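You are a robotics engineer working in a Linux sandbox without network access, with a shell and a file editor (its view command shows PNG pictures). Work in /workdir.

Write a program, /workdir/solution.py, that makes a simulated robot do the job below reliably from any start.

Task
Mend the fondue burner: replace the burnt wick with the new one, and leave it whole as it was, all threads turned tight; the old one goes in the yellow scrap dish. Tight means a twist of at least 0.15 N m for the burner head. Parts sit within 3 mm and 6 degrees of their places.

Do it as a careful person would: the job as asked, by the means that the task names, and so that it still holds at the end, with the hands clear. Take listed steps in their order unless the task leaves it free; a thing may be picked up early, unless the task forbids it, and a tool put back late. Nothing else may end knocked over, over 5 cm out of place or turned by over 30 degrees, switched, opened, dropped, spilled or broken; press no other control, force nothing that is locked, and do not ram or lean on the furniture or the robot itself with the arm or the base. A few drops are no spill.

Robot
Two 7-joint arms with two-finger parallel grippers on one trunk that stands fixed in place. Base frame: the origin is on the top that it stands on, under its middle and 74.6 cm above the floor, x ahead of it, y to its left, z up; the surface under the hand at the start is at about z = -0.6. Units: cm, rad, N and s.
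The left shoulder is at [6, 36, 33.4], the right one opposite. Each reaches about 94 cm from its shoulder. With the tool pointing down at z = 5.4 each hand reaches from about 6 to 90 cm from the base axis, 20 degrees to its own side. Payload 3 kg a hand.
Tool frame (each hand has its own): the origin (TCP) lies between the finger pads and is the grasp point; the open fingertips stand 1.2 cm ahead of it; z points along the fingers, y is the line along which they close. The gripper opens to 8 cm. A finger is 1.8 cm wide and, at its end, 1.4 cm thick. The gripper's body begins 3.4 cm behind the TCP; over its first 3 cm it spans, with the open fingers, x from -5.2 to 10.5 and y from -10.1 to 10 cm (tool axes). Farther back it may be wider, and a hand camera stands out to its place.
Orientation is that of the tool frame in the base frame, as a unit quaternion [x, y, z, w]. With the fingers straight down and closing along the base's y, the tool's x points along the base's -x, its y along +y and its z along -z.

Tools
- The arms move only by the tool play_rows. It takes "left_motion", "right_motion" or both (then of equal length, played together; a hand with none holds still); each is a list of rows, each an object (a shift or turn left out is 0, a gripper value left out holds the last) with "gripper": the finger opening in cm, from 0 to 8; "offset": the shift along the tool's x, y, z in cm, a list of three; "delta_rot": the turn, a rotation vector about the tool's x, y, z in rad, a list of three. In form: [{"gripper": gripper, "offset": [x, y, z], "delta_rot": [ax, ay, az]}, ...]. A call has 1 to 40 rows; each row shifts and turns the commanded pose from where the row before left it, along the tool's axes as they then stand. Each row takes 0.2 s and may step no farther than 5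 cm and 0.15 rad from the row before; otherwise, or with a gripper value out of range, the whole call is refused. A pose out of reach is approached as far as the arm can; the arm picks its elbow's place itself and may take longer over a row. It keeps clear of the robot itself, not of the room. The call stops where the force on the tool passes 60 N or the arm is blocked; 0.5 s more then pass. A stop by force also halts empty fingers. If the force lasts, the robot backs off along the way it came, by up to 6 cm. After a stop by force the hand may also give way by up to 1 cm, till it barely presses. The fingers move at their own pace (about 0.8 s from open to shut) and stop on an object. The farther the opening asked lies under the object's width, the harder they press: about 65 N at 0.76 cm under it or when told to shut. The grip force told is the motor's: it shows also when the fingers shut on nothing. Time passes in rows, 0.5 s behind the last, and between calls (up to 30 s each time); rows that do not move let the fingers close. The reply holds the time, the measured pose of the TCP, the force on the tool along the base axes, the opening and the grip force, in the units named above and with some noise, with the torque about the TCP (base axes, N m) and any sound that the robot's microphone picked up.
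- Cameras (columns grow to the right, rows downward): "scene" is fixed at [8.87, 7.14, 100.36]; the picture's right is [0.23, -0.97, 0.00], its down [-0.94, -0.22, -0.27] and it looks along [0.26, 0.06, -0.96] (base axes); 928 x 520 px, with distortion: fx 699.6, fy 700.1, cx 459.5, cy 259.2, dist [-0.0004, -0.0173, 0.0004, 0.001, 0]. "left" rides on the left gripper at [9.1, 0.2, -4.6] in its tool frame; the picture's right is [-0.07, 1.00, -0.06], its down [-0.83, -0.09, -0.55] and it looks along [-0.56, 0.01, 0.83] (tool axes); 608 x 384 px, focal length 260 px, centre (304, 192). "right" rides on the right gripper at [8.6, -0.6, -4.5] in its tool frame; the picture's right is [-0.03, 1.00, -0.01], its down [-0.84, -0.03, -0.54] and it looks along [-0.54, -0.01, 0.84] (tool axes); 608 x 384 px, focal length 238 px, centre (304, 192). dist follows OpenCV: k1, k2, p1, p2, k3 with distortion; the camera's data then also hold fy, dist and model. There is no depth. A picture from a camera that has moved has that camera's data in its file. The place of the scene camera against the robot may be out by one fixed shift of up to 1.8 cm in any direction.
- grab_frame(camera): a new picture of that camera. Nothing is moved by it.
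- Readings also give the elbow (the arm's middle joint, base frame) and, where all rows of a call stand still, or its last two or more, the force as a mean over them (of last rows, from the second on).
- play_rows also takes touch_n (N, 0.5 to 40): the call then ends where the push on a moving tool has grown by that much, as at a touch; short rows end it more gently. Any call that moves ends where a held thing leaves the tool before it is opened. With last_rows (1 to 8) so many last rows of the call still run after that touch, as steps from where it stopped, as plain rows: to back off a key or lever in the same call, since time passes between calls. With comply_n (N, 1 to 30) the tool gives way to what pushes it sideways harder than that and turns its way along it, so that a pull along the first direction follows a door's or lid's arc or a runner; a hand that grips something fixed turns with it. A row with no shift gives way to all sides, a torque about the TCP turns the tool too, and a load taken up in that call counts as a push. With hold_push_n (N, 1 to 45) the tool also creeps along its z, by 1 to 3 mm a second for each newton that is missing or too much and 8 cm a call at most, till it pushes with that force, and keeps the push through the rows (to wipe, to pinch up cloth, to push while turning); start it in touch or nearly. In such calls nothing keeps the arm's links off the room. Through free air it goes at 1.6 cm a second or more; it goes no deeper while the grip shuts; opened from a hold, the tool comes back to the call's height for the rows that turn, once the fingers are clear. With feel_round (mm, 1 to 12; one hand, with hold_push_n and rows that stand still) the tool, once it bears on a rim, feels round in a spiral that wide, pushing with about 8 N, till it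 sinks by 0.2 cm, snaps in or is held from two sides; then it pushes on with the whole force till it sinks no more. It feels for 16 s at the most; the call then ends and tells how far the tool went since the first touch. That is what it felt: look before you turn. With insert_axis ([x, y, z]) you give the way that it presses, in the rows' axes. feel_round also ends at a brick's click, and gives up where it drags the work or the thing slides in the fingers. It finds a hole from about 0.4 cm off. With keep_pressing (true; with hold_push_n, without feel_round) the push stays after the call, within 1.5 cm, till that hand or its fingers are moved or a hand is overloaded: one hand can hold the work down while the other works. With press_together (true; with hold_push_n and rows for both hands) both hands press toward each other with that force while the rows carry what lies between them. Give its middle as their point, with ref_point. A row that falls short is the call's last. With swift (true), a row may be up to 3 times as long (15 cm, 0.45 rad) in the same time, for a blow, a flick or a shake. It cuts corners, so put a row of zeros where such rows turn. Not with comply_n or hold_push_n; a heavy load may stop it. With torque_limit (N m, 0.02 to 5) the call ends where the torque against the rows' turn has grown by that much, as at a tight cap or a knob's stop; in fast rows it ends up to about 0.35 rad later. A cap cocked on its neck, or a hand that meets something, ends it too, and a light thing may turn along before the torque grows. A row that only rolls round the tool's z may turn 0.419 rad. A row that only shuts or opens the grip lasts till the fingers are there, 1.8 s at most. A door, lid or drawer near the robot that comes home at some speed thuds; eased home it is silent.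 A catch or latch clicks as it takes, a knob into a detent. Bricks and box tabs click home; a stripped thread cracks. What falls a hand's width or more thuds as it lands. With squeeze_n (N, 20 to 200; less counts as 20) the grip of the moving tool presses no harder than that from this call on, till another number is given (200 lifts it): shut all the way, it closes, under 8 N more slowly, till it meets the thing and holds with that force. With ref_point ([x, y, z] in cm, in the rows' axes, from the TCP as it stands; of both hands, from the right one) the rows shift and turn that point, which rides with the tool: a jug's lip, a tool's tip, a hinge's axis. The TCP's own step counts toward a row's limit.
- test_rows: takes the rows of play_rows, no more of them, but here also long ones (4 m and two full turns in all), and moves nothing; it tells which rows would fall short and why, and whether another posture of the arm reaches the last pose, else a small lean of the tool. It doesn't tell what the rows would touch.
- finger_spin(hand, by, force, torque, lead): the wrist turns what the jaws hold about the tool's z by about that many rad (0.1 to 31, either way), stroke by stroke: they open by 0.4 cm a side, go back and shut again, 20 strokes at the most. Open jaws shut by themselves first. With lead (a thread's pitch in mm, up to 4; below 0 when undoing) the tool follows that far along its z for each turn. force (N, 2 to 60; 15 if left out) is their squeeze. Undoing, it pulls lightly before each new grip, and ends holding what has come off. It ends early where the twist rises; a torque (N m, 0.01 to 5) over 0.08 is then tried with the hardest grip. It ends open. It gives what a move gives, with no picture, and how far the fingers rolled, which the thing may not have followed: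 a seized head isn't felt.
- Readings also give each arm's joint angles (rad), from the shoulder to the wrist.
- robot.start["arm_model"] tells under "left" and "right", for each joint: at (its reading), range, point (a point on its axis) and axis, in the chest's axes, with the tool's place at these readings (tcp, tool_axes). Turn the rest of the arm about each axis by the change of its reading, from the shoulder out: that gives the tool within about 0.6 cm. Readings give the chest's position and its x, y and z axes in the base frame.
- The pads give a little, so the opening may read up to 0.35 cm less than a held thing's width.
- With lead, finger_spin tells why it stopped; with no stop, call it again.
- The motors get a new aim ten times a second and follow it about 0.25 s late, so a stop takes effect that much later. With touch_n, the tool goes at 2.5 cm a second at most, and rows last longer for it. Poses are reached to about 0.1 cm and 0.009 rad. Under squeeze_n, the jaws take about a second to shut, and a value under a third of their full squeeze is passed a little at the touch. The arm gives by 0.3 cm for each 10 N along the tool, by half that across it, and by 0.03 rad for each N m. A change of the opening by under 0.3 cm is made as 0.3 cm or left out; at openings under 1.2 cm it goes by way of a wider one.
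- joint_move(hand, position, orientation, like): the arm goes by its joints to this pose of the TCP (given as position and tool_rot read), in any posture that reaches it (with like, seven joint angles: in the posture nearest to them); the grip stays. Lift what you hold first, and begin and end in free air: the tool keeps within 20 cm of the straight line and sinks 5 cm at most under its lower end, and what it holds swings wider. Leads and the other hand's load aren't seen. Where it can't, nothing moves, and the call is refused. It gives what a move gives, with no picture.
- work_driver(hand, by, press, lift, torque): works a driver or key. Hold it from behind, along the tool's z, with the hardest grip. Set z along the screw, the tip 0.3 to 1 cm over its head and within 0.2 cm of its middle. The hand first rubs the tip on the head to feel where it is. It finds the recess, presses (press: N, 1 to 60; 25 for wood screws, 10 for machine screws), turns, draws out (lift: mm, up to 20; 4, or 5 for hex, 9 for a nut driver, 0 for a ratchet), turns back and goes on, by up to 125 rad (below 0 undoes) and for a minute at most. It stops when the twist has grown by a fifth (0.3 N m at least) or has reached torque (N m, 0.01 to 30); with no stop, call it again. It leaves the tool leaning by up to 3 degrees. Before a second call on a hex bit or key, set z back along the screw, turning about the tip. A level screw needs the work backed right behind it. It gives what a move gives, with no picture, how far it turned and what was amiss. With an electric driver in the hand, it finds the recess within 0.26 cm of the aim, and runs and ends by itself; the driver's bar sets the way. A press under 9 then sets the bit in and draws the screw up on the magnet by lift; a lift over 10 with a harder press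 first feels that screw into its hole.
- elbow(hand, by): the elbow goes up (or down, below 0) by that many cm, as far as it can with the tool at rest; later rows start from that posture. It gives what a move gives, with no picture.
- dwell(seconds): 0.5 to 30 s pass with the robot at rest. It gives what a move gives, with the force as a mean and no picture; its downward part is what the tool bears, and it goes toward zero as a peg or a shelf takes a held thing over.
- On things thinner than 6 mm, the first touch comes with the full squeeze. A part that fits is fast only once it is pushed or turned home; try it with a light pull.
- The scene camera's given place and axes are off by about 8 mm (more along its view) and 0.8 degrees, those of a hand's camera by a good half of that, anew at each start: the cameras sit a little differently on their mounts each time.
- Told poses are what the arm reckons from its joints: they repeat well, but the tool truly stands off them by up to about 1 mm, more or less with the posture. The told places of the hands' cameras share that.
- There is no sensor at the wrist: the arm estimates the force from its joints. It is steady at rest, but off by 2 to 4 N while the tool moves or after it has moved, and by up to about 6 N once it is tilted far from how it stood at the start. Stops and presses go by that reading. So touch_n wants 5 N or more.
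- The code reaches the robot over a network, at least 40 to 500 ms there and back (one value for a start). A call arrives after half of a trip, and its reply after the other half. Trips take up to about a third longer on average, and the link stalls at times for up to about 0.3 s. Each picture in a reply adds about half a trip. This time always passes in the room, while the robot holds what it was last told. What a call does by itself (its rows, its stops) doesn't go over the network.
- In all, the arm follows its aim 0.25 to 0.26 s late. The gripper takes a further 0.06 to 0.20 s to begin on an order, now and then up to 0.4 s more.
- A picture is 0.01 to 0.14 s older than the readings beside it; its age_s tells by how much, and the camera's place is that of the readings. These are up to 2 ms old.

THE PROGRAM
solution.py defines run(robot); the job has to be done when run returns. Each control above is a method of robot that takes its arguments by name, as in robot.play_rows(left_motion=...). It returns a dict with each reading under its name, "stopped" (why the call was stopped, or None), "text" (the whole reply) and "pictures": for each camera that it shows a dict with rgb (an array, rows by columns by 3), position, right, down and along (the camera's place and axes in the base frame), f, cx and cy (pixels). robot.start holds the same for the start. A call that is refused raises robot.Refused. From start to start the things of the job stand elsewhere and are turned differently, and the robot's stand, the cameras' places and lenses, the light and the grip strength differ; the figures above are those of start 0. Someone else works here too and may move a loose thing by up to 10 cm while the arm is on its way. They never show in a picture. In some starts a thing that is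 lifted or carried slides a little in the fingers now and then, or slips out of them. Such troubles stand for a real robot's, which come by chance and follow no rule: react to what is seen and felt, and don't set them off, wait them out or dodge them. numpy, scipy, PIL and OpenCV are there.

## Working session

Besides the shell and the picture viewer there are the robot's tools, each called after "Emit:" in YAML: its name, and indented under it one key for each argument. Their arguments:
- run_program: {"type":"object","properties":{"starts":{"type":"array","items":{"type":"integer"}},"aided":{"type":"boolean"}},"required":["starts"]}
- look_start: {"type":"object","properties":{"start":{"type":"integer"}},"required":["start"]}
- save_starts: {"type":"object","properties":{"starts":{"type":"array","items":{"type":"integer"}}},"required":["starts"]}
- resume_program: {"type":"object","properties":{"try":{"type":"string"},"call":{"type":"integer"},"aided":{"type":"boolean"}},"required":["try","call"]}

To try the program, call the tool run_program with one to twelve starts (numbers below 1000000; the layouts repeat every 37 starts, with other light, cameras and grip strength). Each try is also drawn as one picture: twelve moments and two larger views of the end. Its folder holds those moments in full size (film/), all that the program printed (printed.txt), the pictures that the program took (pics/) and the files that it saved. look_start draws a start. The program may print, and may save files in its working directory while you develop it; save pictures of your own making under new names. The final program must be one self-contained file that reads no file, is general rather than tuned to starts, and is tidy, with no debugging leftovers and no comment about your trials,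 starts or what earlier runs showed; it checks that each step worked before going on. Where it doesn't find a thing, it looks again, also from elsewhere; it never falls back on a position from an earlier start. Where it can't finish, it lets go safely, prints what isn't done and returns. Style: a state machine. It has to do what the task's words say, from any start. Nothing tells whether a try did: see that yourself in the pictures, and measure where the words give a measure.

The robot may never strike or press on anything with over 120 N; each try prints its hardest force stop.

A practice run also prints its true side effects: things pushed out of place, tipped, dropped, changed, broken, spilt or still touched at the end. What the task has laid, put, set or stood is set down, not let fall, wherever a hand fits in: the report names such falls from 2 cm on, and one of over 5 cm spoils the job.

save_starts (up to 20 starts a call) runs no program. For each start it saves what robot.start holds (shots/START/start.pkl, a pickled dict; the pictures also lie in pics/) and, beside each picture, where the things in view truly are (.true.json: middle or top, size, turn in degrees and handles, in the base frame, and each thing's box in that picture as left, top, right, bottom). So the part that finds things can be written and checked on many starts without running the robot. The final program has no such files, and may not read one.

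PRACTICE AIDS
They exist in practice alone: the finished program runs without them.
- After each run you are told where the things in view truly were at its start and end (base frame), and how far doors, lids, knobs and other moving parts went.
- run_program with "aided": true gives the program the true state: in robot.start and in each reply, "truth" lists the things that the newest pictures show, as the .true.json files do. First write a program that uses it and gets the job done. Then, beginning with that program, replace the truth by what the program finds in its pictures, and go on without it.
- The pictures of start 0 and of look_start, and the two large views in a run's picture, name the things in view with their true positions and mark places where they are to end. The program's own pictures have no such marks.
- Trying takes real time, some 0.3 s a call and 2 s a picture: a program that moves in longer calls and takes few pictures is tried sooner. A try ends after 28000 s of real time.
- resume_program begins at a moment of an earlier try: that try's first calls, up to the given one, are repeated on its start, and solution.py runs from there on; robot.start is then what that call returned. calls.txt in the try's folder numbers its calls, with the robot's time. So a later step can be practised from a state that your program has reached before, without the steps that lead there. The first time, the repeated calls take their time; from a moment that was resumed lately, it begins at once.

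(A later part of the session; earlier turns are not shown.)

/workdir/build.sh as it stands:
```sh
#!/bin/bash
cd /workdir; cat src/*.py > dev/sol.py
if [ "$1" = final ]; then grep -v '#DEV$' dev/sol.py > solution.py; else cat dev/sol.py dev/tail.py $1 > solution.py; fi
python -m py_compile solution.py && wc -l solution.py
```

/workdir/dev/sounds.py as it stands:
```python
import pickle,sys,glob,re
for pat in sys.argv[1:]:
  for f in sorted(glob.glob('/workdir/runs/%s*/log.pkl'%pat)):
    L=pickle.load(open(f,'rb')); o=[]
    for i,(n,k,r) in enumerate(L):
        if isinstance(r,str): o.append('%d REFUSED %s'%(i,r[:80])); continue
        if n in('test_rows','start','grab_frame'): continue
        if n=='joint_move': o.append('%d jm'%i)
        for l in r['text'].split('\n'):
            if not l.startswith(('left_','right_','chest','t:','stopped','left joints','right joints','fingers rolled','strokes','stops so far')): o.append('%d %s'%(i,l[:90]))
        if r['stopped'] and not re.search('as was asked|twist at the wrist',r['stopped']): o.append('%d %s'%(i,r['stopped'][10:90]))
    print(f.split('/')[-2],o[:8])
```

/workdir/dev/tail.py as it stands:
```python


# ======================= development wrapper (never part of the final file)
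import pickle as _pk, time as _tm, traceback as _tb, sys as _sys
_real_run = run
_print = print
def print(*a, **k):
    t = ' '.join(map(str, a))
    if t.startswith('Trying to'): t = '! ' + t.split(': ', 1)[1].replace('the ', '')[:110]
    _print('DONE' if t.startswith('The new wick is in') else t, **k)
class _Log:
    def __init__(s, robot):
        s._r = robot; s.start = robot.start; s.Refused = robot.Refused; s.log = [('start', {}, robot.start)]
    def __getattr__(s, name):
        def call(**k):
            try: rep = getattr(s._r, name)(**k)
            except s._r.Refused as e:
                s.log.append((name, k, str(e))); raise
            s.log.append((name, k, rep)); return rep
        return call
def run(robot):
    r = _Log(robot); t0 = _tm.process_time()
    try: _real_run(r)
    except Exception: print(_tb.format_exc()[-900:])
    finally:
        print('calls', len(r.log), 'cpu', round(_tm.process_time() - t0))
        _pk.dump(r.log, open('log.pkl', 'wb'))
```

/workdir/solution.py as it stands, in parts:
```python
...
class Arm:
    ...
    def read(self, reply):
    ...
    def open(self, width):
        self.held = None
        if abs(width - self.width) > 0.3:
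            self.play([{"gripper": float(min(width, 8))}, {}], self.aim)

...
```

```bash
cd /workdir && python dev/sounds.py 061 2>&1 | tail -30; ./build.sh final; wc -l solution.py; grep -n "print(\|DEV\|pickle\|open(" solution.py; awk 'length>120' solution.py | wc -l; python -c "import ast;ast.parse(open('solution.py').read())"; python -m pyflakes solution.py 2>&1 | head
```

```text
061_start182 ['98  row 17 (left hand): the held thing left the tool; the commanded pose is now the', '367 the right tool went since the first touch: [0.06, -0.15, -0.53]', '367  row 3 (right hand): it sank and bears again, or is held from two sides; the com', '383 the right tool went since the first touch: [0.25, -0.07, -1.19]', '383  row 3 (right hand): it sank and bears again, or is held from two sides; the com']
061_start184 ['241 jm']
061_start185 ['417 jm']
061_start186 ['470 jm']
061_start187 ['67  row 17 (left hand): the held thing left the tool; the commanded pose is now the', '406 the left tool went since the first touch: [-0.13, -0.02, -0.51]', '406  row 3 (left hand): it sank and bears again, or is held from two sides; the comm', '415 jm', '520 jm']
061_start188 []
061_start189 ['45 jm', '373 jm', '510 jm']
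061_start190 ['415 jm']
061_start191 ['286 jm', '288 jm', '526 jm', '528 jm']
061_start192 ['457 the left tool went since the first touch: [-0.05, 0.08, -0.75]', '457  row 3 (left hand): it sank and bears again, or is held from two sides; the comm']
061_start193 []
061_start194 []
1856 solution.py
1856 solution.py
1024:    def open(self, width):
1406:        self.arm.open(self.opening_for(name, tool))
1442:        arm.open(KINDS[HEAD].opening)
1561:        arm.open(arm.width + 1.0)
1702:                print(f"Trying to {state.value}: {trouble}.")
1705:        print("The new wick is in, the burner is whole with its head tight, and the burnt wick is in the dish.")
1711:            print(f"While getting clear: {trouble}.")
1717:                arm.open(arm.width + 1.0)
1727:        print("Not done: " + "; ".join(step.value for step in steps[steps.index(state):-1]) + ".")
0
python3.13: No module named pyflakes
```

```bash
cd /workdir && grep -n -i "trial\|earlier run\|start [0-9]\|debug\|TODO\|truth\|XXX" solution.py; sed -n 1,60p solution.py; echo ...; sed -n 1640,1856p solution.py
```

```text
533:        nudged = [view.camera.corrected(trial[7:]).project(apply(changed(trial).matrix, local))
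534:                  for trial in values + 1e-5 * np.eye(len(values))[free]]
"""Mend the fondue burner: take it apart, scrap the burnt wick, fit the new one and build it up again.

Lengths are in cm, angles in rad, forces in N. A pose is a 4 x 4 matrix in the base frame.
The file runs from the bottom up: shapes, sight, the workplace, the arms, handling, and the state machine.
"""
from collections import Counter, namedtuple
from contextlib import suppress
from copy import copy
from enum import Enum, IntEnum
from functools import lru_cache
from itertools import product

import cv2
import numpy as np
from scipy import ndimage
from scipy.spatial.transform import Rotation

UP = np.array([0.0, 0.0, 1.0])
THIRD = 2 * np.pi / 3


class Mishap(Exception):
    """A step did not work out and has to be tried again."""


class NoRoom(Mishap):
    """The hand can't get to a place."""


# ---------------------------------------------------------------- poses

def pose(position=(0, 0, 0), axes=np.eye(3)):
    matrix = np.eye(4)
    matrix[:3, :3], matrix[:3, 3] = axes, position
    return matrix


def turn(rotvec):
    return cv2.Rodrigues(np.asarray(rotvec, float))[0]


def rotvec_of(axes):
    return Rotation.from_matrix(axes).as_rotvec()


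def inverse(matrix):
    return np.linalg.inv(matrix)


def apply(matrix, points):
    return np.asarray(points, float) @ matrix[:3, :3].T + matrix[:3, 3]


def shifted(matrix, by):
    return pose(by) @ matrix


def at_height(matrix, z):
    return shifted(matrix, (z - matrix[2, 3]) * UP)

...
            body = place.things[name]
            if np.linalg.norm(body.middle - place.seated(name).middle) < 0.28 and tilt_of(body.pose) < 0.09:
                place.mount(name)
        return name in place.mounted

    def turn_burner(self, angle):
        """Turn the whole burner about its axis, by the pot support in the fingers."""
        stand = self.place.things[STAND]
        motions = [pose(stand.position, turn(share * angle * UP)) @ pose(-stand.position)
                   for share in np.linspace(0, 1, 20)]
        self.choose([(0, motions[-1] @ self.arm.aim)], SUPPORT)
        self.arm.move(*(motion @ self.arm.aim for motion in motions))
        self.place.things[STAND] = stand.moved(motions[-1])


# ---------------------------------------------------------------- the job

class State(Enum):
    SURVEY = "find the burner, the dish and the new wick"
    REMOVE_SUPPORT = "lift off the pot support"
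    REMOVE_SNUFFER = "lift off the snuffer"
    LOOSEN_HEAD = "loosen the burner head"
    REMOVE_HEAD = "unscrew the burner head"
    SCRAP_WICK = "put the burnt wick in the scrap dish"
    FIT_WICK = "put the new wick in"
    FIT_HEAD = "screw the burner head on"
    TIGHTEN_HEAD = "tighten the burner head"
    FIT_SNUFFER = "put the snuffer back"
    FIT_SUPPORT = "put the pot support back"
    SQUARE_BURNER = "turn the burner back to how it stood"
    INSPECT = "look the work over"
    CLEAR_HANDS = "take the hands away"
    DONE = "done"


TRIES_PER_STATE = 10
STAND_MAY_TURN = 0.35

# Twists in N m. Both lie well over the 0.15 asked for, since the reading is rough.
AT_THE_STOP = 0.62
SURELY_TIGHT = 0.3


class Job:
    """The state machine. Each state's method does one step, checks it and names the next state."""

    def __init__(self, robot):
        self.hands = Handler(robot)
        self.place = self.hands.place
        self.stand_yaw = None

    def run(self):
        state, tries = State.SURVEY, Counter()
        while state is not State.DONE:
            tries[state] += 1
            if tries[state] > TRIES_PER_STATE:
                return self.give_up(state)
            try:
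                state = getattr(self, state.name.lower())()
                self.hands.shunned.clear()
                self.place.mirages.clear()
            except (Mishap, self.hands.robot.Refused) as trouble:
                print(f"Trying to {state.value}: {trouble}.")
                self.hands.shun_last_choice()
                self.safely(self.back_away)
        print("The new wick is in, the burner is whole with its head tight, and the burnt wick is in the dish.")

    def safely(self, action):
        try:
            action()
        except (Mishap, self.hands.robot.Refused) as trouble:
            print(f"While getting clear: {trouble}.")

    def back_away(self):
        arm = self.hands.arm
        if arm and arm.pose[2, 3] < 20:
            if not arm.held and 0.5 < arm.width < arm.held_width + 0.5:
                arm.open(arm.width + 1.0)
            arm.move(self.hands.way_up(), step=2 * GENTLE)

    def give_up(self, state):
        hands = self.hands
        for way_to_let_go in (hands.put_aside, hands.put_straight_down):
            if hands.held:
                self.safely(way_to_let_go)
        self.safely(hands.withdraw)
        steps = list(State)
        print("Not done: " + "; ".join(step.value for step in steps[steps.index(state):-1]) + ".")

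    def survey(self):
        hands, place = self.hands, self.place
        if not any(arm.calibrated for arm in hands.arms) and not any(map(place.find_burner, hands.first_views())):
            raise Mishap("the burner is nowhere to be seen")
        hands.find(DISH)
        hands.find(NEW_WICK)
        self.stand_yaw = yaw_of(place.things[STAND].pose)
        spots, cost = place.free_spots(SUPPORT)
        hands.use_arm_for(spots[cost.argmin()], place.things[STAND].position)
        return State.REMOVE_SUPPORT

    def remove_support(self):
        self.hands.pick_up(SUPPORT)
        self.hands.put_aside()
        return State.REMOVE_SNUFFER

    def remove_snuffer(self):
        self.hands.pick_up(SNUFFER)
        self.hands.put_aside()
        return State.LOOSEN_HEAD

    def loosen_head(self):
        hands, place = self.hands, self.place
        hands.grasp(HEAD)
        stand = place.things[STAND].pose
        gave = hands.loosen(HOLD_HARD if hands.shunned else HOLD_DOWN)
        hands.let_go()
        hands.find(STAND)
        if abs(wrap(apart(stand, place.things[STAND].pose)[1], THIRD)) > 0.35:
            raise Mishap("the stand turned along with the head")
        if not gave:
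            raise Mishap("the burner head is still tight")
        return State.REMOVE_HEAD

    def remove_head(self):
        self.hands.pick_up(HEAD)
        self.hands.put_aside()
        return State.SCRAP_WICK

    def scrap_wick(self):
        hands, place = self.hands, self.place
        if not hands.held:
            hands.find(DISH)
        hands.pick_up(OLD_WICK)
        hands.put_in_dish()
        if not self.is_scrapped():
            raise Mishap("the burnt wick is not in the dish")
        return State.INSPECT if SUPPORT in place.mounted else State.FIT_WICK

    def is_scrapped(self):
        self.place.spot(DISH, self.hands.find(OLD_WICK))
        return self.place.in_dish(OLD_WICK)

    def fit(self, name):
        hands = self.hands
        hands.pick_up_upright(name)
        hands.lower_onto_seat()
        hands.let_go()
        if not hands.check_seat(name):
            raise Mishap(f"the {name} does not sit right")

    def fit_wick(self):
        self.fit(NEW_WICK)
        return State.FIT_HEAD

    def fit_head(self):
        hands = self.hands
        hands.pick_up_upright(HEAD)
        hands.lower_onto_seat(short_by=LONGEST_THREAD)
        hands.run_down()
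        hands.let_go()
        if not hands.check_seat(HEAD):
            raise Mishap("the burner head has not run down its thread")
        return State.TIGHTEN_HEAD

    def tighten_head(self):
        """Turn in small steps, reading the twist at rest, till it shoots up or stays high as something slips."""
        hands = self.hands
        hands.grasp(HEAD)
        arm = hands.arm
        slack, twists = arm.twist_at_rest(), np.zeros(1)
        arm.bear(HOLD_DOWN)
        while twists[-1] < AT_THE_STOP and np.sum(twists > SURELY_TIGHT) < 28 and len(twists) < 130:
            if len(twists) % 40 == 0:  # the fingers or the stand may be slipping
                arm.bear(HOLD_HARD)
            arm.roll(0.012, THREAD_PITCH)
            twists = np.append(twists, arm.twist - slack)
        arm.bear(0)
        hands.let_go()
        if twists[-1] < AT_THE_STOP and np.sum(twists > SURELY_TIGHT) < 8:
            raise Mishap("the burner head is not tight yet")
        return State.FIT_SNUFFER

    def fit_snuffer(self):
        self.fit(SNUFFER)
        return State.FIT_SUPPORT

    def fit_support(self):
        self.fit(SUPPORT)
        return State.SQUARE_BURNER

    def square_burner(self):
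        """If the stand has turned far along with the head, turn it back by the pot support."""
        def turned():
            return wrap(yaw_of(self.place.things[STAND].pose) - self.stand_yaw, THIRD)

        hands = self.hands
        hands.find(STAND)
        if abs(turned()) > STAND_MAY_TURN:
            hands.grasp(SUPPORT)
            hands.turn_burner(-turned())
            hands.let_go()
            if not hands.check_seat(SUPPORT):
                return State.FIT_SUPPORT
            if abs(turned()) > STAND_MAY_TURN:
                raise Mishap("the burner has not turned back")
        return State.INSPECT

    def inspect(self):
        return State.CLEAR_HANDS if self.is_scrapped() else State.SCRAP_WICK

    def clear_hands(self):
        self.hands.withdraw()
        return State.DONE


def run(robot):
    Job(robot).run()
```

Emit:
run_program:
  starts: [195,196,197,198,199,200,201,202,203,204,205,206]
  aided: false

```text
start 195: the program ran to its end; ended at 1005 s after 543 calls; force stops 0; side effects: none; picture: runs/062_start195/film.png
truly, at the start (base frame, cm): new wick middle [16.6, 25.3, 2.5], turned 141.0 degrees; snuffer middle [23.1, 5.6, 7.8], turned -98.0 degrees; pot support middle [24.2, 5.5, 10.0], turned -98.0 degrees; burner head middle [23.1, 5.6, 5.4], turned -98.0 degrees; yellow scrap dish top [30.1, 29.1, 1.5], turned -96.0 degrees; fondue burner leaflet middle [52.9, 15.6, 13.2], turned -101.0 degrees; burner stand middle [23.1, 5.6, 5.8], turned -98.0 degrees; green work board middle [23.1, 5.6, 0.5], turned -98.0 degrees; scrap dish middle [30.1, 29.1, 2.1], turned 84.0 degrees
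truly, at the end (base frame, cm): snuffer middle [23.1, 5.6, 7.8], turned -7.0 degrees; pot support middle [24.2, 5.5, 10.0], turned -98.0 degrees; burner head middle [23.1, 5.6, 5.4], turned 38.0 degrees; burnt wick middle [30.2, 29.2, 2.9], turned -90.0 degrees; yellow scrap dish top [30.1, 29.1, 1.5], turned -96.0 degrees
The new wick is in, the burner is whole with its head tight, and the burnt wick is in the dish.

start 196: the program ran to its end; ended at 1096 s after 506 calls; force stops 0; side effects: none; picture: runs/062_start196/film.png
truly, at the start (base frame, cm): new wick middle [23.8, 21.2, 1.8], turned 144.0 degrees; snuffer middle [32.4, 3.5, 7.0], turned -95.0 degrees; pot support middle [33.5, 3.4, 9.2], turned -95.0 degrees; burner head middle [32.4, 3.5, 4.7], turned -95.0 degrees; yellow scrap dish top [36.6, 29.5, 0.8], turned 59.0 degrees; fondue burner leaflet middle [62.2, 20.8, 12.6], turned -94.0 degrees; scrap dish middle [36.6, 29.5, 1.5], turned -121.0 degrees; burner stand middle [32.4, 3.5, 5.1], turned -95.0 degrees; green work board middle [32.4, 3.5, -0.1], turned -95.0 degrees
truly, at the end (base frame, cm): snuffer middle [32.4, 3.6, 7.0], turned -93.0 degrees; pot support middle [33.6, 3.4, 9.2], turned -96.0 degrees; burner head middle [32.5, 3.5, 4.7], turned -155.0 degrees; burnt wick middle [36.7, 29.3, 2.2], turned -110.0 degrees; yellow scrap dish top [36.6, 29.5, 0.8], turned 59.0 degrees
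Trying to lift off the pot support: the pot support slipped out of the fingers.
Trying to lift off the pot support: the pot support slipped out of the fingers.
Trying to screw the burner head on: the burner head is no longer where it was.
The new wick is in, the burner is whole with its head tight, and the burnt wick is in the dish.

start 197: the program ran to its end; ended at 944 s after 510 calls; force stops 0; side effects: none; picture: runs/062_start197/film.png
truly, at the start (base frame, cm): new wick middle [19.8, 23.0, 2.5], turned 171.0 degrees; snuffer middle [32.7, 7.9, 7.9], turned -85.0 degrees; pot support middle [33.8, 8.0, 10.3], turned -85.0 degrees; burner head middle [32.7, 7.9, 5.5], turned -85.0 degrees; yellow scrap dish top [34.9, 29.5, 1.4], turned 87.0 degrees; fondue burner leaflet middle [55.1, 34.6, 13.1], turned -85.0 degrees; scrap dish middle [34.9, 29.5, 2.1], turned -93.0 degrees; burner stand middle [32.7, 7.9, 5.9], turned -85.0 degrees; green work board middle [32.7, 7.9, 0.5], turned -85.0 degrees
truly, at the end (base frame, cm): snuffer middle [32.7, 7.8, 7.9], turned -45.0 degrees; pot support middle [33.7, 8.2, 10.3], turned -75.0 degrees; burner head middle [32.7, 7.8, 5.5], turned 52.0 degrees; burnt wick middle [35.0, 29.5, 2.9], turned 29.0 degrees; yellow scrap dish top [34.9, 29.5, 1.4], turned 87.0 degrees; fondue burner leaflet middle [55.1, 34.6, 13.1], turned -85.0 degrees
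Trying to unscrew the burner head: the burner head slipped out of the fingers.
The new wick is in, the burner is whole with its head tight, and the burnt wick is in the dish.

start 198: the program ran to its end; ended at 1004 s after 510 calls; force stops 0; side effects: none; picture: runs/062_start198/film.png
truly, at the start (base frame, cm): new wick middle [27.5, 22.0, 2.4], turned 60.0 degrees; snuffer middle [35.3, 1.9, 7.8], turned -91.0 degrees; pot support middle [36.4, 1.9, 10.1], turned -91.0 degrees; burner head middle [35.3, 1.9, 5.3], turned -91.0 degrees; yellow scrap dish top [38.0, 23.3, 1.4], turned 103.0 degrees; fondue burner leaflet middle [61.9, 13.6, 13.1], turned -95.0 degrees; scrap dish middle [38.0, 23.3, 2.0], turned -77.0 degrees; burner stand middle [35.3, 1.9, 5.8], turned -91.0 degrees; green work board middle [35.3, 1.9, 0.4], turned -91.0 degrees
truly, at the end (base frame, cm): snuffer middle [35.3, 2.3, 7.8], turned -117.0 degrees; pot support middle [36.4, 2.0, 10.1], turned -98.0 degrees; burner head middle [35.3, 2.2, 5.3], turned 71.0 degrees; burnt wick middle [38.0, 23.4, 2.8], turned -69.0 degrees; yellow scrap dish top [38.0, 23.3, 1.4], turned 103.0 degrees
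Trying to put the snuffer back: the snuffer is no longer where it was.
The new wick is in, the burner is whole with its head tight, and the burnt wick is in the dish.

start 199: the program ran to its end; ended at 862 s after 479 calls; force stops 0; side effects: none; picture: runs/062_start199/film.png
truly, at the start (base frame, cm): new wick middle [24.4, 16.5, 2.5], turned -30.0 degrees; snuffer middle [34.1, -2.0, 7.8], turned -103.0 degrees; pot support middle [35.2, -2.3, 10.2], turned -103.0 degrees; burner head middle [34.1, -2.0, 5.4], turned -103.0 degrees; yellow scrap dish top [40.7, 21.2, 1.4], turned 174.0 degrees; scrap dish middle [40.7, 21.2, 2.0], turned -6.0 degrees; fondue burner leaflet middle [65.2, 4.0, 13.1], turned -103.0 degrees; burner stand middle [34.1, -2.0, 5.8], turned -103.0 degrees; green work board middle [34.1, -2.0, 0.4], turned -103.0 degrees
truly, at the end (base frame, cm): snuffer middle [33.9, -2.1, 7.8], turned -35.0 degrees; pot support middle [35.0, -2.4, 10.2], turned -105.0 degrees; burner head middle [33.9, -2.0, 5.4], turned 12.0 degrees; burnt wick middle [40.5, 21.2, 2.8], turned -30.0 degrees; yellow scrap dish top [40.7, 21.2, 1.4], turned 174.0 degrees
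Trying to lift off the snuffer: the snuffer does not come free.
The new wick is in, the burner is whole with its head tight, and the burnt wick is in the dish.

start 200: the program ran to its end; ended at 1159 s after 531 calls; force stops 0; side effects: none; picture: runs/062_start200/film.png
truly, at the start (base frame, cm): new wick middle [21.0, 19.1, 0.5], turned -147.0 degrees; snuffer middle [34.9, 0.6, 7.0], turned -96.0 degrees; pot support middle [36.1, 0.5, 9.3], turned -96.0 degrees; burner head middle [34.9, 0.6, 4.6], turned -96.0 degrees; yellow scrap dish top [41.0, 21.6, 0.6], turned 164.0 degrees; fondue burner leaflet middle [62.0, 5.8, 12.3], turned -97.0 degrees; scrap dish middle [41.0, 21.6, 1.3], turned -16.0 degrees; burner stand middle [34.9, 0.6, 5.0], turned -96.0 degrees; green work board middle [34.9, 0.6, -0.4], turned -96.0 degrees
truly, at the end (base frame, cm): snuffer middle [34.9, 0.8, 7.0], turned -4.0 degrees; pot support middle [36.0, 0.8, 9.3], turned -94.0 degrees; burner head middle [34.9, 0.8, 4.6], turned 67.0 degrees; burnt wick middle [41.0, 21.6, 2.0], turned -50.0 degrees; yellow scrap dish top [41.0, 21.6, 0.6], turned 164.0 degrees
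Trying to unscrew the burner head: the burner head slipped out of the fingers.
The new wick is in, the burner is whole with its head tight, and the burnt wick is in the dish.

start 201: the program ran to its end; ended at 940 s after 521 calls; force stops 0; side effects: none; picture: runs/062_start201/film.png
truly, at the start (base frame, cm): new wick middle [55.8, -19.8, 1.9], turned 86.0 degrees; snuffer middle [37.8, -20.7, 7.2], turned 148.0 degrees; pot support middle [37.2, -21.6, 9.5], turned 148.0 degrees; burner head middle [37.8, -20.7, 4.8], turned 148.0 degrees; yellow scrap dish top [54.9, -35.0, 0.8], turned 142.0 degrees; fondue burner leaflet middle [35.8, -51.5, 12.5], turned 147.0 degrees; scrap dish middle [54.9, -35.0, 1.5], turned -38.0 degrees; burner stand middle [37.8, -20.7, 5.2], turned 148.0 degrees; green work board middle [37.8, -20.7, -0.1], turned 148.0 degrees
truly, at the end (base frame, cm): snuffer middle [37.9, -20.8, 7.2], turned 137.0 degrees; pot support middle [37.3, -21.8, 9.5], turned 147.0 degrees; burner head middle [37.9, -20.8, 4.8], turned 124.0 degrees; burnt wick middle [55.0, -35.1, 2.3], turned 110.0 degrees; yellow scrap dish top [55.0, -35.1, 0.8], turned 142.0 degrees; fondue burner leaflet middle [35.8, -51.5, 12.5], turned 147.0 degrees
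The new wick is in, the burner is whole with its head tight, and the burnt wick is in the dish.

start 202: the program ran to its end; ended at 912 s after 536 calls; force stops 0; side effects: none; picture: runs/062_start202/film.png
truly, at the start (base frame, cm): new wick middle [13.3, 24.5, 1.6], turned -154.0 degrees; snuffer middle [31.0, 9.1, 7.6], turned -82.0 degrees; pot support middle [32.2, 9.3, 10.0], turned -82.0 degrees; burner head middle [31.0, 9.1, 5.1], turned -82.0 degrees; yellow scrap dish top [29.2, 27.0, 1.1], turned -172.0 degrees; fondue burner leaflet middle [57.9, 17.5, 12.8], turned -79.0 degrees; burner stand middle [31.0, 9.1, 5.6], turned -82.0 degrees; scrap dish middle [29.2, 27.0, 1.7], turned 8.0 degrees; green work board middle [31.0, 9.1, 0.1], turned -82.0 degrees
truly, at the end (base frame, cm): snuffer middle [31.1, 9.1, 7.6], turned -79.0 degrees; pot support middle [32.3, 9.2, 10.0], turned -82.0 degrees; burner head middle [31.1, 9.1, 5.1], turned 110.0 degrees; burnt wick middle [29.3, 27.1, 2.5], turned -70.0 degrees; yellow scrap dish top [29.2, 27.1, 1.1], turned -172.0 degrees
Trying to put the new wick in: the right hand did not get to where it was sent: out of reach.
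Trying to put the new wick in: the right hand did not get to where it was sent: stopped in row 14 (right hand): the arm was blocked; the commanded pose is now the measured one.
Trying to put the new wick in: the new wick slipped out of the fingers.
The new wick is in, the burner is whole with its head tight, and the burnt wick is in the dish.

start 203: the program ran to its end; ended at 1065 s after 491 calls; force stops 0; side effects: none; picture: runs/062_start203/film.png
truly, at the start (base frame, cm): new wick middle [31.8, 21.3, 1.8], turned -146.0 degrees; snuffer middle [27.7, 3.4, 7.0], turned -122.0 degrees; pot support middle [28.7, 2.8, 9.2], turned -122.0 degrees; burner head middle [27.7, 3.4, 4.6], turned -122.0 degrees; yellow scrap dish top [42.7, 21.5, 0.8], turned 48.0 degrees; fondue burner leaflet middle [57.1, 0.1, 12.5], turned -120.0 degrees; scrap dish middle [42.7, 21.5, 1.4], turned -132.0 degrees
truly, at the end (base frame, cm): snuffer middle [27.7, 3.6, 7.0], turned -143.0 degrees; pot support middle [28.6, 2.9, 9.2], turned -122.0 degrees; burner head middle [27.7, 3.6, 4.6], turned 45.0 degrees; burnt wick middle [42.8, 21.4, 2.2], turned -50.0 degrees; yellow scrap dish top [42.7, 21.4, 0.8], turned 48.0 degrees
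The new wick is in, the burner is whole with its head tight, and the burnt wick is in the dish.

start 204: the program ran to its end; ended at 902 s after 488 calls; force stops 0; side effects: none; picture: runs/062_start204/film.png
truly, at the start (base frame, cm): new wick middle [56.1, -22.6, 1.8], turned 36.0 degrees; snuffer middle [37.9, -20.7, 7.2], turned 149.0 degrees; pot support middle [37.4, -21.7, 9.5], turned 149.0 degrees; burner head middle [37.9, -20.7, 4.8], turned 149.0 degrees; yellow scrap dish top [58.8, -34.7, 0.8], turned 144.0 degrees; fondue burner leaflet middle [33.8, -50.2, 12.5], turned 149.0 degrees; burner stand middle [37.9, -20.7, 5.2], turned 149.0 degrees; green work board middle [37.9, -20.7, -0.2], turned 149.0 degrees; scrap dish middle [58.8, -34.7, 1.5], turned -36.0 degrees
truly, at the end (base frame, cm): snuffer middle [37.8, -21.1, 7.2], turned -177.0 degrees; pot support middle [37.1, -21.9, 9.5], turned 133.0 degrees; burner head middle [37.9, -21.1, 4.8], turned 49.0 degrees; burnt wick middle [58.9, -34.7, 2.2], turned 130.0 degrees; yellow scrap dish top [58.8, -34.8, 0.8], turned 144.0 degrees; fondue burner leaflet middle [33.8, -50.2, 12.5], turned 149.0 degrees
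The new wick is in, the burner is whole with its head tight, and the burnt wick is in the dish.

start 205: the program ran to its end; ended at 1203 s after 553 calls; force stops 0; side effects: none; picture: runs/062_start205/film.png
truly, at the start (base frame, cm): new wick middle [61.2, -11.6, 1.2], turned -97.0 degrees; snuffer middle [39.1, -17.3, 7.8], turned 150.0 degrees; pot support middle [38.5, -18.3, 10.1], turned 150.0 degrees; burner head middle [39.1, -17.3, 5.4], turned 150.0 degrees; yellow scrap dish top [58.4, -32.1, 1.4], turned 158.0 degrees; fondue burner leaflet middle [35.6, -47.8, 13.1], turned 150.0 degrees; scrap dish middle [58.4, -32.1, 2.0], turned -22.0 degrees; burner stand middle [39.1, -17.3, 5.8], turned 150.0 degrees; green work board middle [39.1, -17.3, 0.4], turned 150.0 degrees
truly, at the end (base frame, cm): snuffer middle [39.3, -17.5, 7.8], turned 160.0 degrees; pot support middle [38.5, -18.2, 10.1], turned 135.0 degrees; burner head middle [39.2, -17.4, 5.4], turned -75.0 degrees; burnt wick middle [58.4, -32.1, 2.8], turned 150.0 degrees; yellow scrap dish top [58.4, -32.1, 1.4], turned 158.0 degrees; fondue burner leaflet middle [35.9, -47.7, 13.1], turned 149.0 degrees
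Trying to lift off the pot support: the pot support slipped out of the fingers.
Trying to unscrew the burner head: the burner head does not come free.
The new wick is in, the burner is whole with its head tight, and the burnt wick is in the dish.

start 206: the program ran to its end; ended at 828 s after 450 calls; force stops 0; side effects: none; picture: runs/062_start206/film.png
truly, at the start (base frame, cm): new wick middle [31.8, 21.5, 2.1], turned -160.0 degrees; snuffer middle [35.5, -3.8, 7.6], turned -99.0 degrees; pot support middle [36.6, -4.0, 10.0], turned -99.0 degrees; burner head middle [35.5, -3.8, 5.1], turned -99.0 degrees; yellow scrap dish top [42.2, 20.8, 1.0], turned -103.0 degrees; fondue burner leaflet middle [64.9, 9.6, 12.8], turned -95.0 degrees; burner stand middle [35.5, -3.8, 5.6], turned -99.0 degrees; scrap dish middle [42.2, 20.8, 1.7], turned 77.0 degrees; green work board middle [35.5, -3.8, 0.1], turned -99.0 degrees
truly, at the end (base frame, cm): snuffer middle [35.7, -3.7, 7.6], turned -50.0 degrees; pot support middle [36.9, -3.9, 10.0], turned -99.0 degrees; burner head middle [35.7, -3.7, 5.1], turned 40.0 degrees; burnt wick middle [42.2, 20.9, 2.5], turned -30.0 degrees; yellow scrap dish top [42.2, 20.8, 1.0], turned -103.0 degrees
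The new wick is in, the burner is whole with its head tight, and the burnt wick is in the dish.
```

View /workdir/runs/062_start202/film.png

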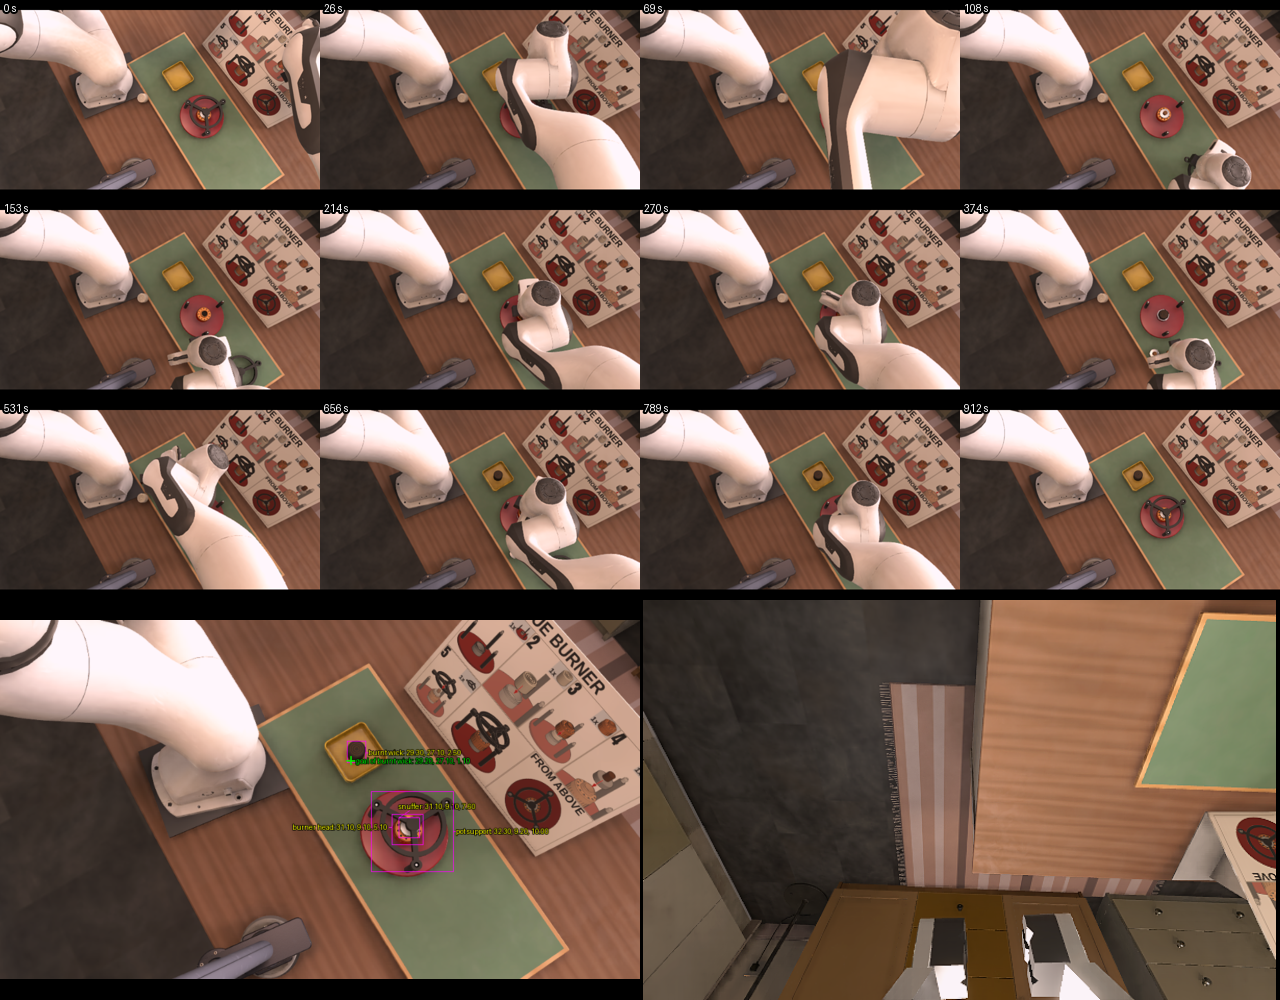

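View /workdir/runs/062_start205/film.png

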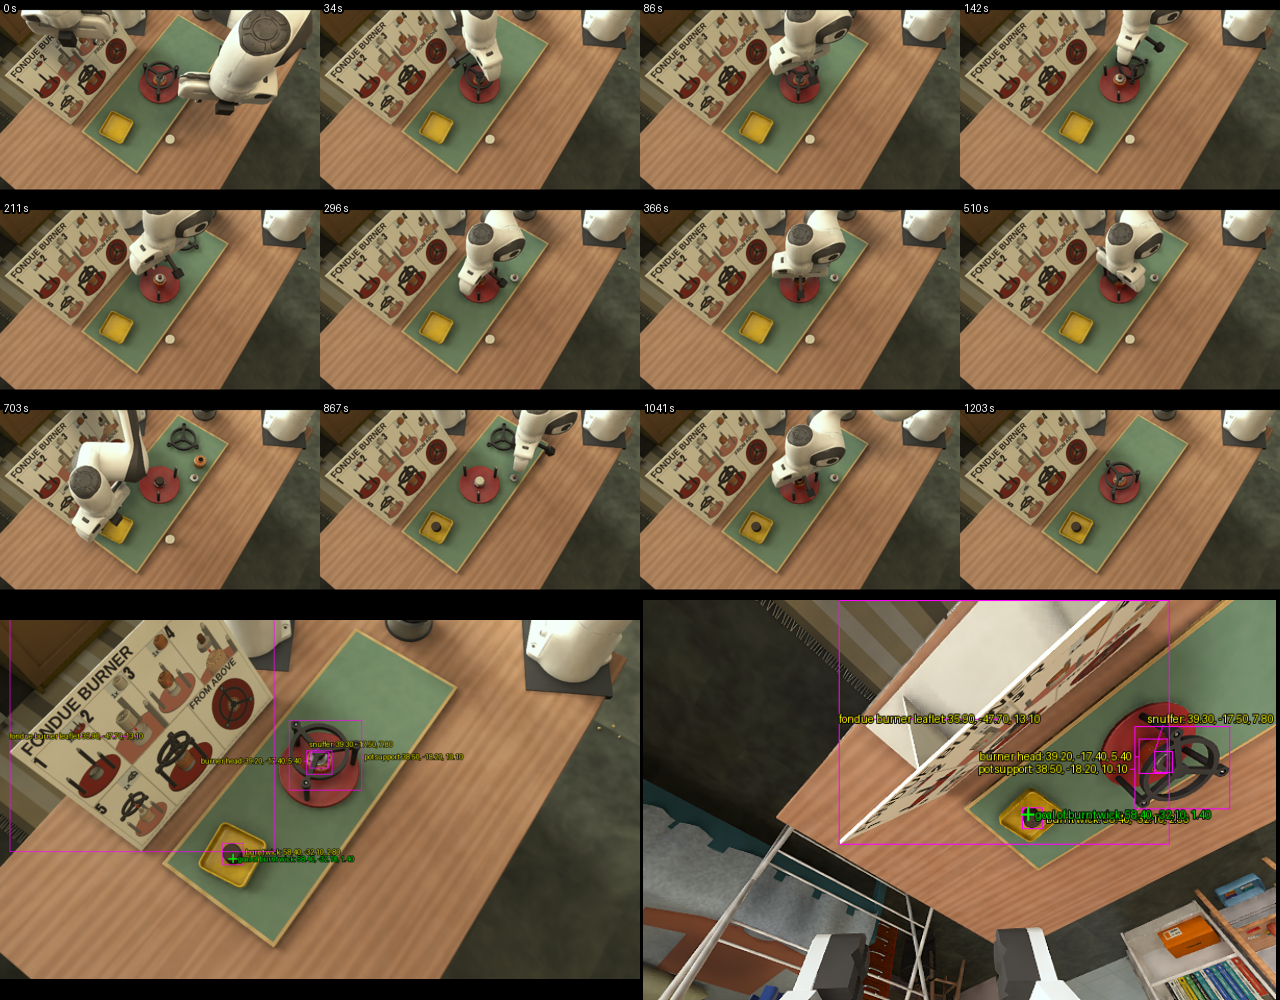

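```bash
cd /workdir; ls runs/062_start202; grep -n -i "block\|reach\|left the tool\|thud\|crack" runs/062_start*/calls.txt | cut -c1-260 | head -40; head -5 runs/062_start202/calls.txt | cut -c1-300
```

```text
calls.txt
film
film.png
pics
printed.txt
solution.py
1 1.4 s play_rows
2 3.6 s play_rows
3 5.2 s play_rows
4 11.0 s play_rows
5 11.0 s grab_frame
```

```bash
cd /workdir && cp solution.py dev/final_v8.py && rm -rf dev/src_v8 && cp -r src dev/src_v8 && ./build.sh && wc -l src/* && cat dev/replay.py | head -60
```

```text
1887 solution.py
  268 src/a_geometry.py
   73 src/b_things.py
  213 src/c_sight.py
  313 src/d_workplace.py
  194 src/e_arm.py
  595 src/f_handling.py
  204 src/g_machine.py
 1860 total
"""replay.py RUN [-c] [-new] [-m] : replays a try's log through its own program (or the new one)"""
import sys,pickle,types,inspect,numpy as np,cv2,copy,os
np.set_printoptions(suppress=True,precision=2,linewidth=200)
NAMES={'snuffer':'snuffer'}
class End(BaseException): pass
class Fake:
    class Refused(Exception): pass
    def __init__(s,log,show):
        s.log=log; s.i=0; s.upto=9999; s.start=log[0][2]; s.truth={}; s.fresh={}; s.show=show; s.note(s.start)
    def note(s,rep):
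        if rep.get('truth') is not None and rep.get('pictures'):
            s.fresh={t['name']:t for t in rep['truth']}; s.truth.update(s.fresh)
    def __getattr__(s,name):
        def call(**k):
            s.i+=1
            if s.i>=len(s.log) or s.i>s.upto: raise End('log ends')
            n,kk,rep=s.log[s.i]
            if n!=name: raise End(f'diverged at {s.i}: {name} for {n}')
            if isinstance(rep,str): print(s.i,name,'REFUSED',rep[:150]); raise s.Refused(rep)
            s.note(rep)
            if s.show and s.show[0]<=s.i<=s.show[1]:
                who='<'.join(f.function for f in inspect.stack(0)[1:7] if f.function not in('_dropping_follow','play','follow','run','<module>','main'))
                h=kk.get('hand') or ('left' if 'left_motion' in kk else 'right')
                if name=='grab_frame': print(s.i,'grab',kk['camera'],who)
                elif name=='test_rows':
                    if 'short' in rep['text']: print(s.i,'test',h,rep['text'][:170].replace('\n',' '))
                else:
                    extra=[l for l in rep['text'].split('\n') if not l.startswith(('left_','right_','chest','t:','stopped','left joints allow','right joints allow','stops so far'))]
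                    print(s.i,'t%.0f'%rep['t'],h[0],who[:38],rep[h+'_position'],'F',rep[h+'_ft_force'],'Tz',rep[h+'_wrist_torque'][2],'w',rep[h+'_width'],'j3,7',rep[h+'_joint angles'][2],rep[h+'_joint angles'][6],(rep['stopped'] or '').replace('stopped in ','').replace('the force on the tool changed by as much as was asked; the commanded pose now lies on the row','TOUCH#').split('#')[0][:150],str(extra)[:200] if extra else '')
            return rep
        return call
def true_middle(M,th):
    c=np.array(th['centre'],float)
    if th['name']=='pot support' and th['tilt']<10: c-=1.1*M.heading(np.radians(th['yaw']+90))
    return c
def err(M,r,name,body):
    th=r.fresh.get(name) or r.truth.get(name) or (r.truth.get('burner head') if name=='burner stand' else None)
    if not th: return '?'
    s='err %s tilt %.0f/%.0f'%(body.middle-true_middle(M,th),np.degrees(M.tilt_of(body.pose)),th['tilt'])
    p=M.KINDS[name].period
    if p: s+=' yaw %.1f'%np.degrees(M.wrap(M.bearing(body.pose[:3,0])-np.radians(th['yaw']+90),p))
    return s+('' if name in r.fresh else ' (old)')
def overlay(M,view,body,others,z=2):
    im=cv2.resize((view.rgb[...,::-1]*255).astype(np.uint8),None,fx=z,fy=z,interpolation=cv2.INTER_CUBIC)
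    P,u,n,c=M.outline(view,view.camera,body,others)[:4]
    if len(u):
        o,s=M.edges_across(view,u,n,c,4); ok=(s*np.exp(-0.5*(o/0.8)**2)).sum(1)>0.2
        for a,k in zip(u,ok): cv2.circle(im,(int(round((a[0]+.5)*z-.5)),int(round((a[1]+.5)*z-.5))),1,(255,255,0) if k else (255,0,255),-1)
    return im
def load(run,new=False,show=None):
    run=run if '/' in run else '/workdir/runs/'+run
    src=open('/workdir/dev/sol.py' if new else run+'/solution.py').read()
    full=open(run+'/solution.py').read()
    src=src.split('# ======================= dev')[0]+('\nimport sys as _sys\n'+full.split('# forced drops')[1] if '# forced drops' in full else '')
    M=types.ModuleType('sol'); sys.modules['sol']=M; exec(compile(src,'sol','exec'),M.__dict__)
    r=Fake(pickle.load(open(run+'/log.pkl','rb')),show)
    return M,r
def main():
    a=sys.argv[2:]
    opt=lambda k,d=None:[int(x) for x in a[a.index(k)+1].split(',')] if k in a else d
```

Emit:
run_program:
  starts: [202,205]
  aided: false

```text
start 202: the program ran to its end; ended at 857 s after 525 calls; force stops 0; side effects: none; picture: runs/063_start202/film.png
truly, at the start (base frame, cm): new wick middle [13.3, 24.5, 1.6], turned -154.0 degrees; snuffer middle [31.0, 9.1, 7.6], turned -82.0 degrees; pot support middle [32.2, 9.3, 10.0], turned -82.0 degrees; burner head middle [31.0, 9.1, 5.1], turned -82.0 degrees; yellow scrap dish top [29.2, 27.0, 1.1], turned -172.0 degrees; fondue burner leaflet middle [57.9, 17.5, 12.8], turned -79.0 degrees; burner stand middle [31.0, 9.1, 5.6], turned -82.0 degrees; scrap dish middle [29.2, 27.0, 1.7], turned 8.0 degrees; green work board middle [31.0, 9.1, 0.1], turned -82.0 degrees
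truly, at the end (base frame, cm): snuffer middle [30.9, 9.2, 7.6], turned -82.0 degrees; pot support middle [32.1, 9.3, 10.0], turned -82.0 degrees; burner head middle [31.0, 9.1, 5.1], turned 99.0 degrees; burnt wick middle [29.2, 27.1, 2.5], turned -70.0 degrees; yellow scrap dish top [29.2, 27.1, 1.1], turned -172.0 degrees
loosen 29 30 24 12 9
! there is no room for right hand there.
tight 30 -0.02 11 11 13 12 42 65
turned -0.0
DONE
calls 526 cpu 78

start 205: the program ran to its end; ended at 1118 s after 503 calls; force stops 0; side effects: none; picture: runs/063_start205/film.png
truly, at the start (base frame, cm): new wick middle [61.2, -11.6, 1.2], turned -97.0 degrees; snuffer middle [39.1, -17.3, 7.8], turned 150.0 degrees; pot support middle [38.5, -18.3, 10.1], turned 150.0 degrees; burner head middle [39.1, -17.3, 5.4], turned 150.0 degrees; yellow scrap dish top [58.4, -32.1, 1.4], turned 158.0 degrees; fondue burner leaflet middle [35.6, -47.8, 13.1], turned 150.0 degrees; scrap dish middle [58.4, -32.1, 2.0], turned -22.0 degrees; burner stand middle [39.1, -17.3, 5.8], turned 150.0 degrees; green work board middle [39.1, -17.3, 0.4], turned 150.0 degrees
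truly, at the end (base frame, cm): snuffer middle [39.2, -17.4, 7.8], turned 144.0 degrees; pot support middle [38.6, -18.3, 10.1], turned 144.0 degrees; burner head middle [39.2, -17.3, 5.4], turned 5.0 degrees; burnt wick middle [58.4, -32.1, 2.8], turned 151.0 degrees; yellow scrap dish top [58.4, -32.1, 1.4], turned 158.0 degrees; fondue burner leaflet middle [35.9, -47.7, 13.1], turned 149.0 degrees
loosen 31 6 7 5 -6
tight 52 -0.11 41 47 49 51 54 65
turned -0.1
DONE
calls 504 cpu 80
```

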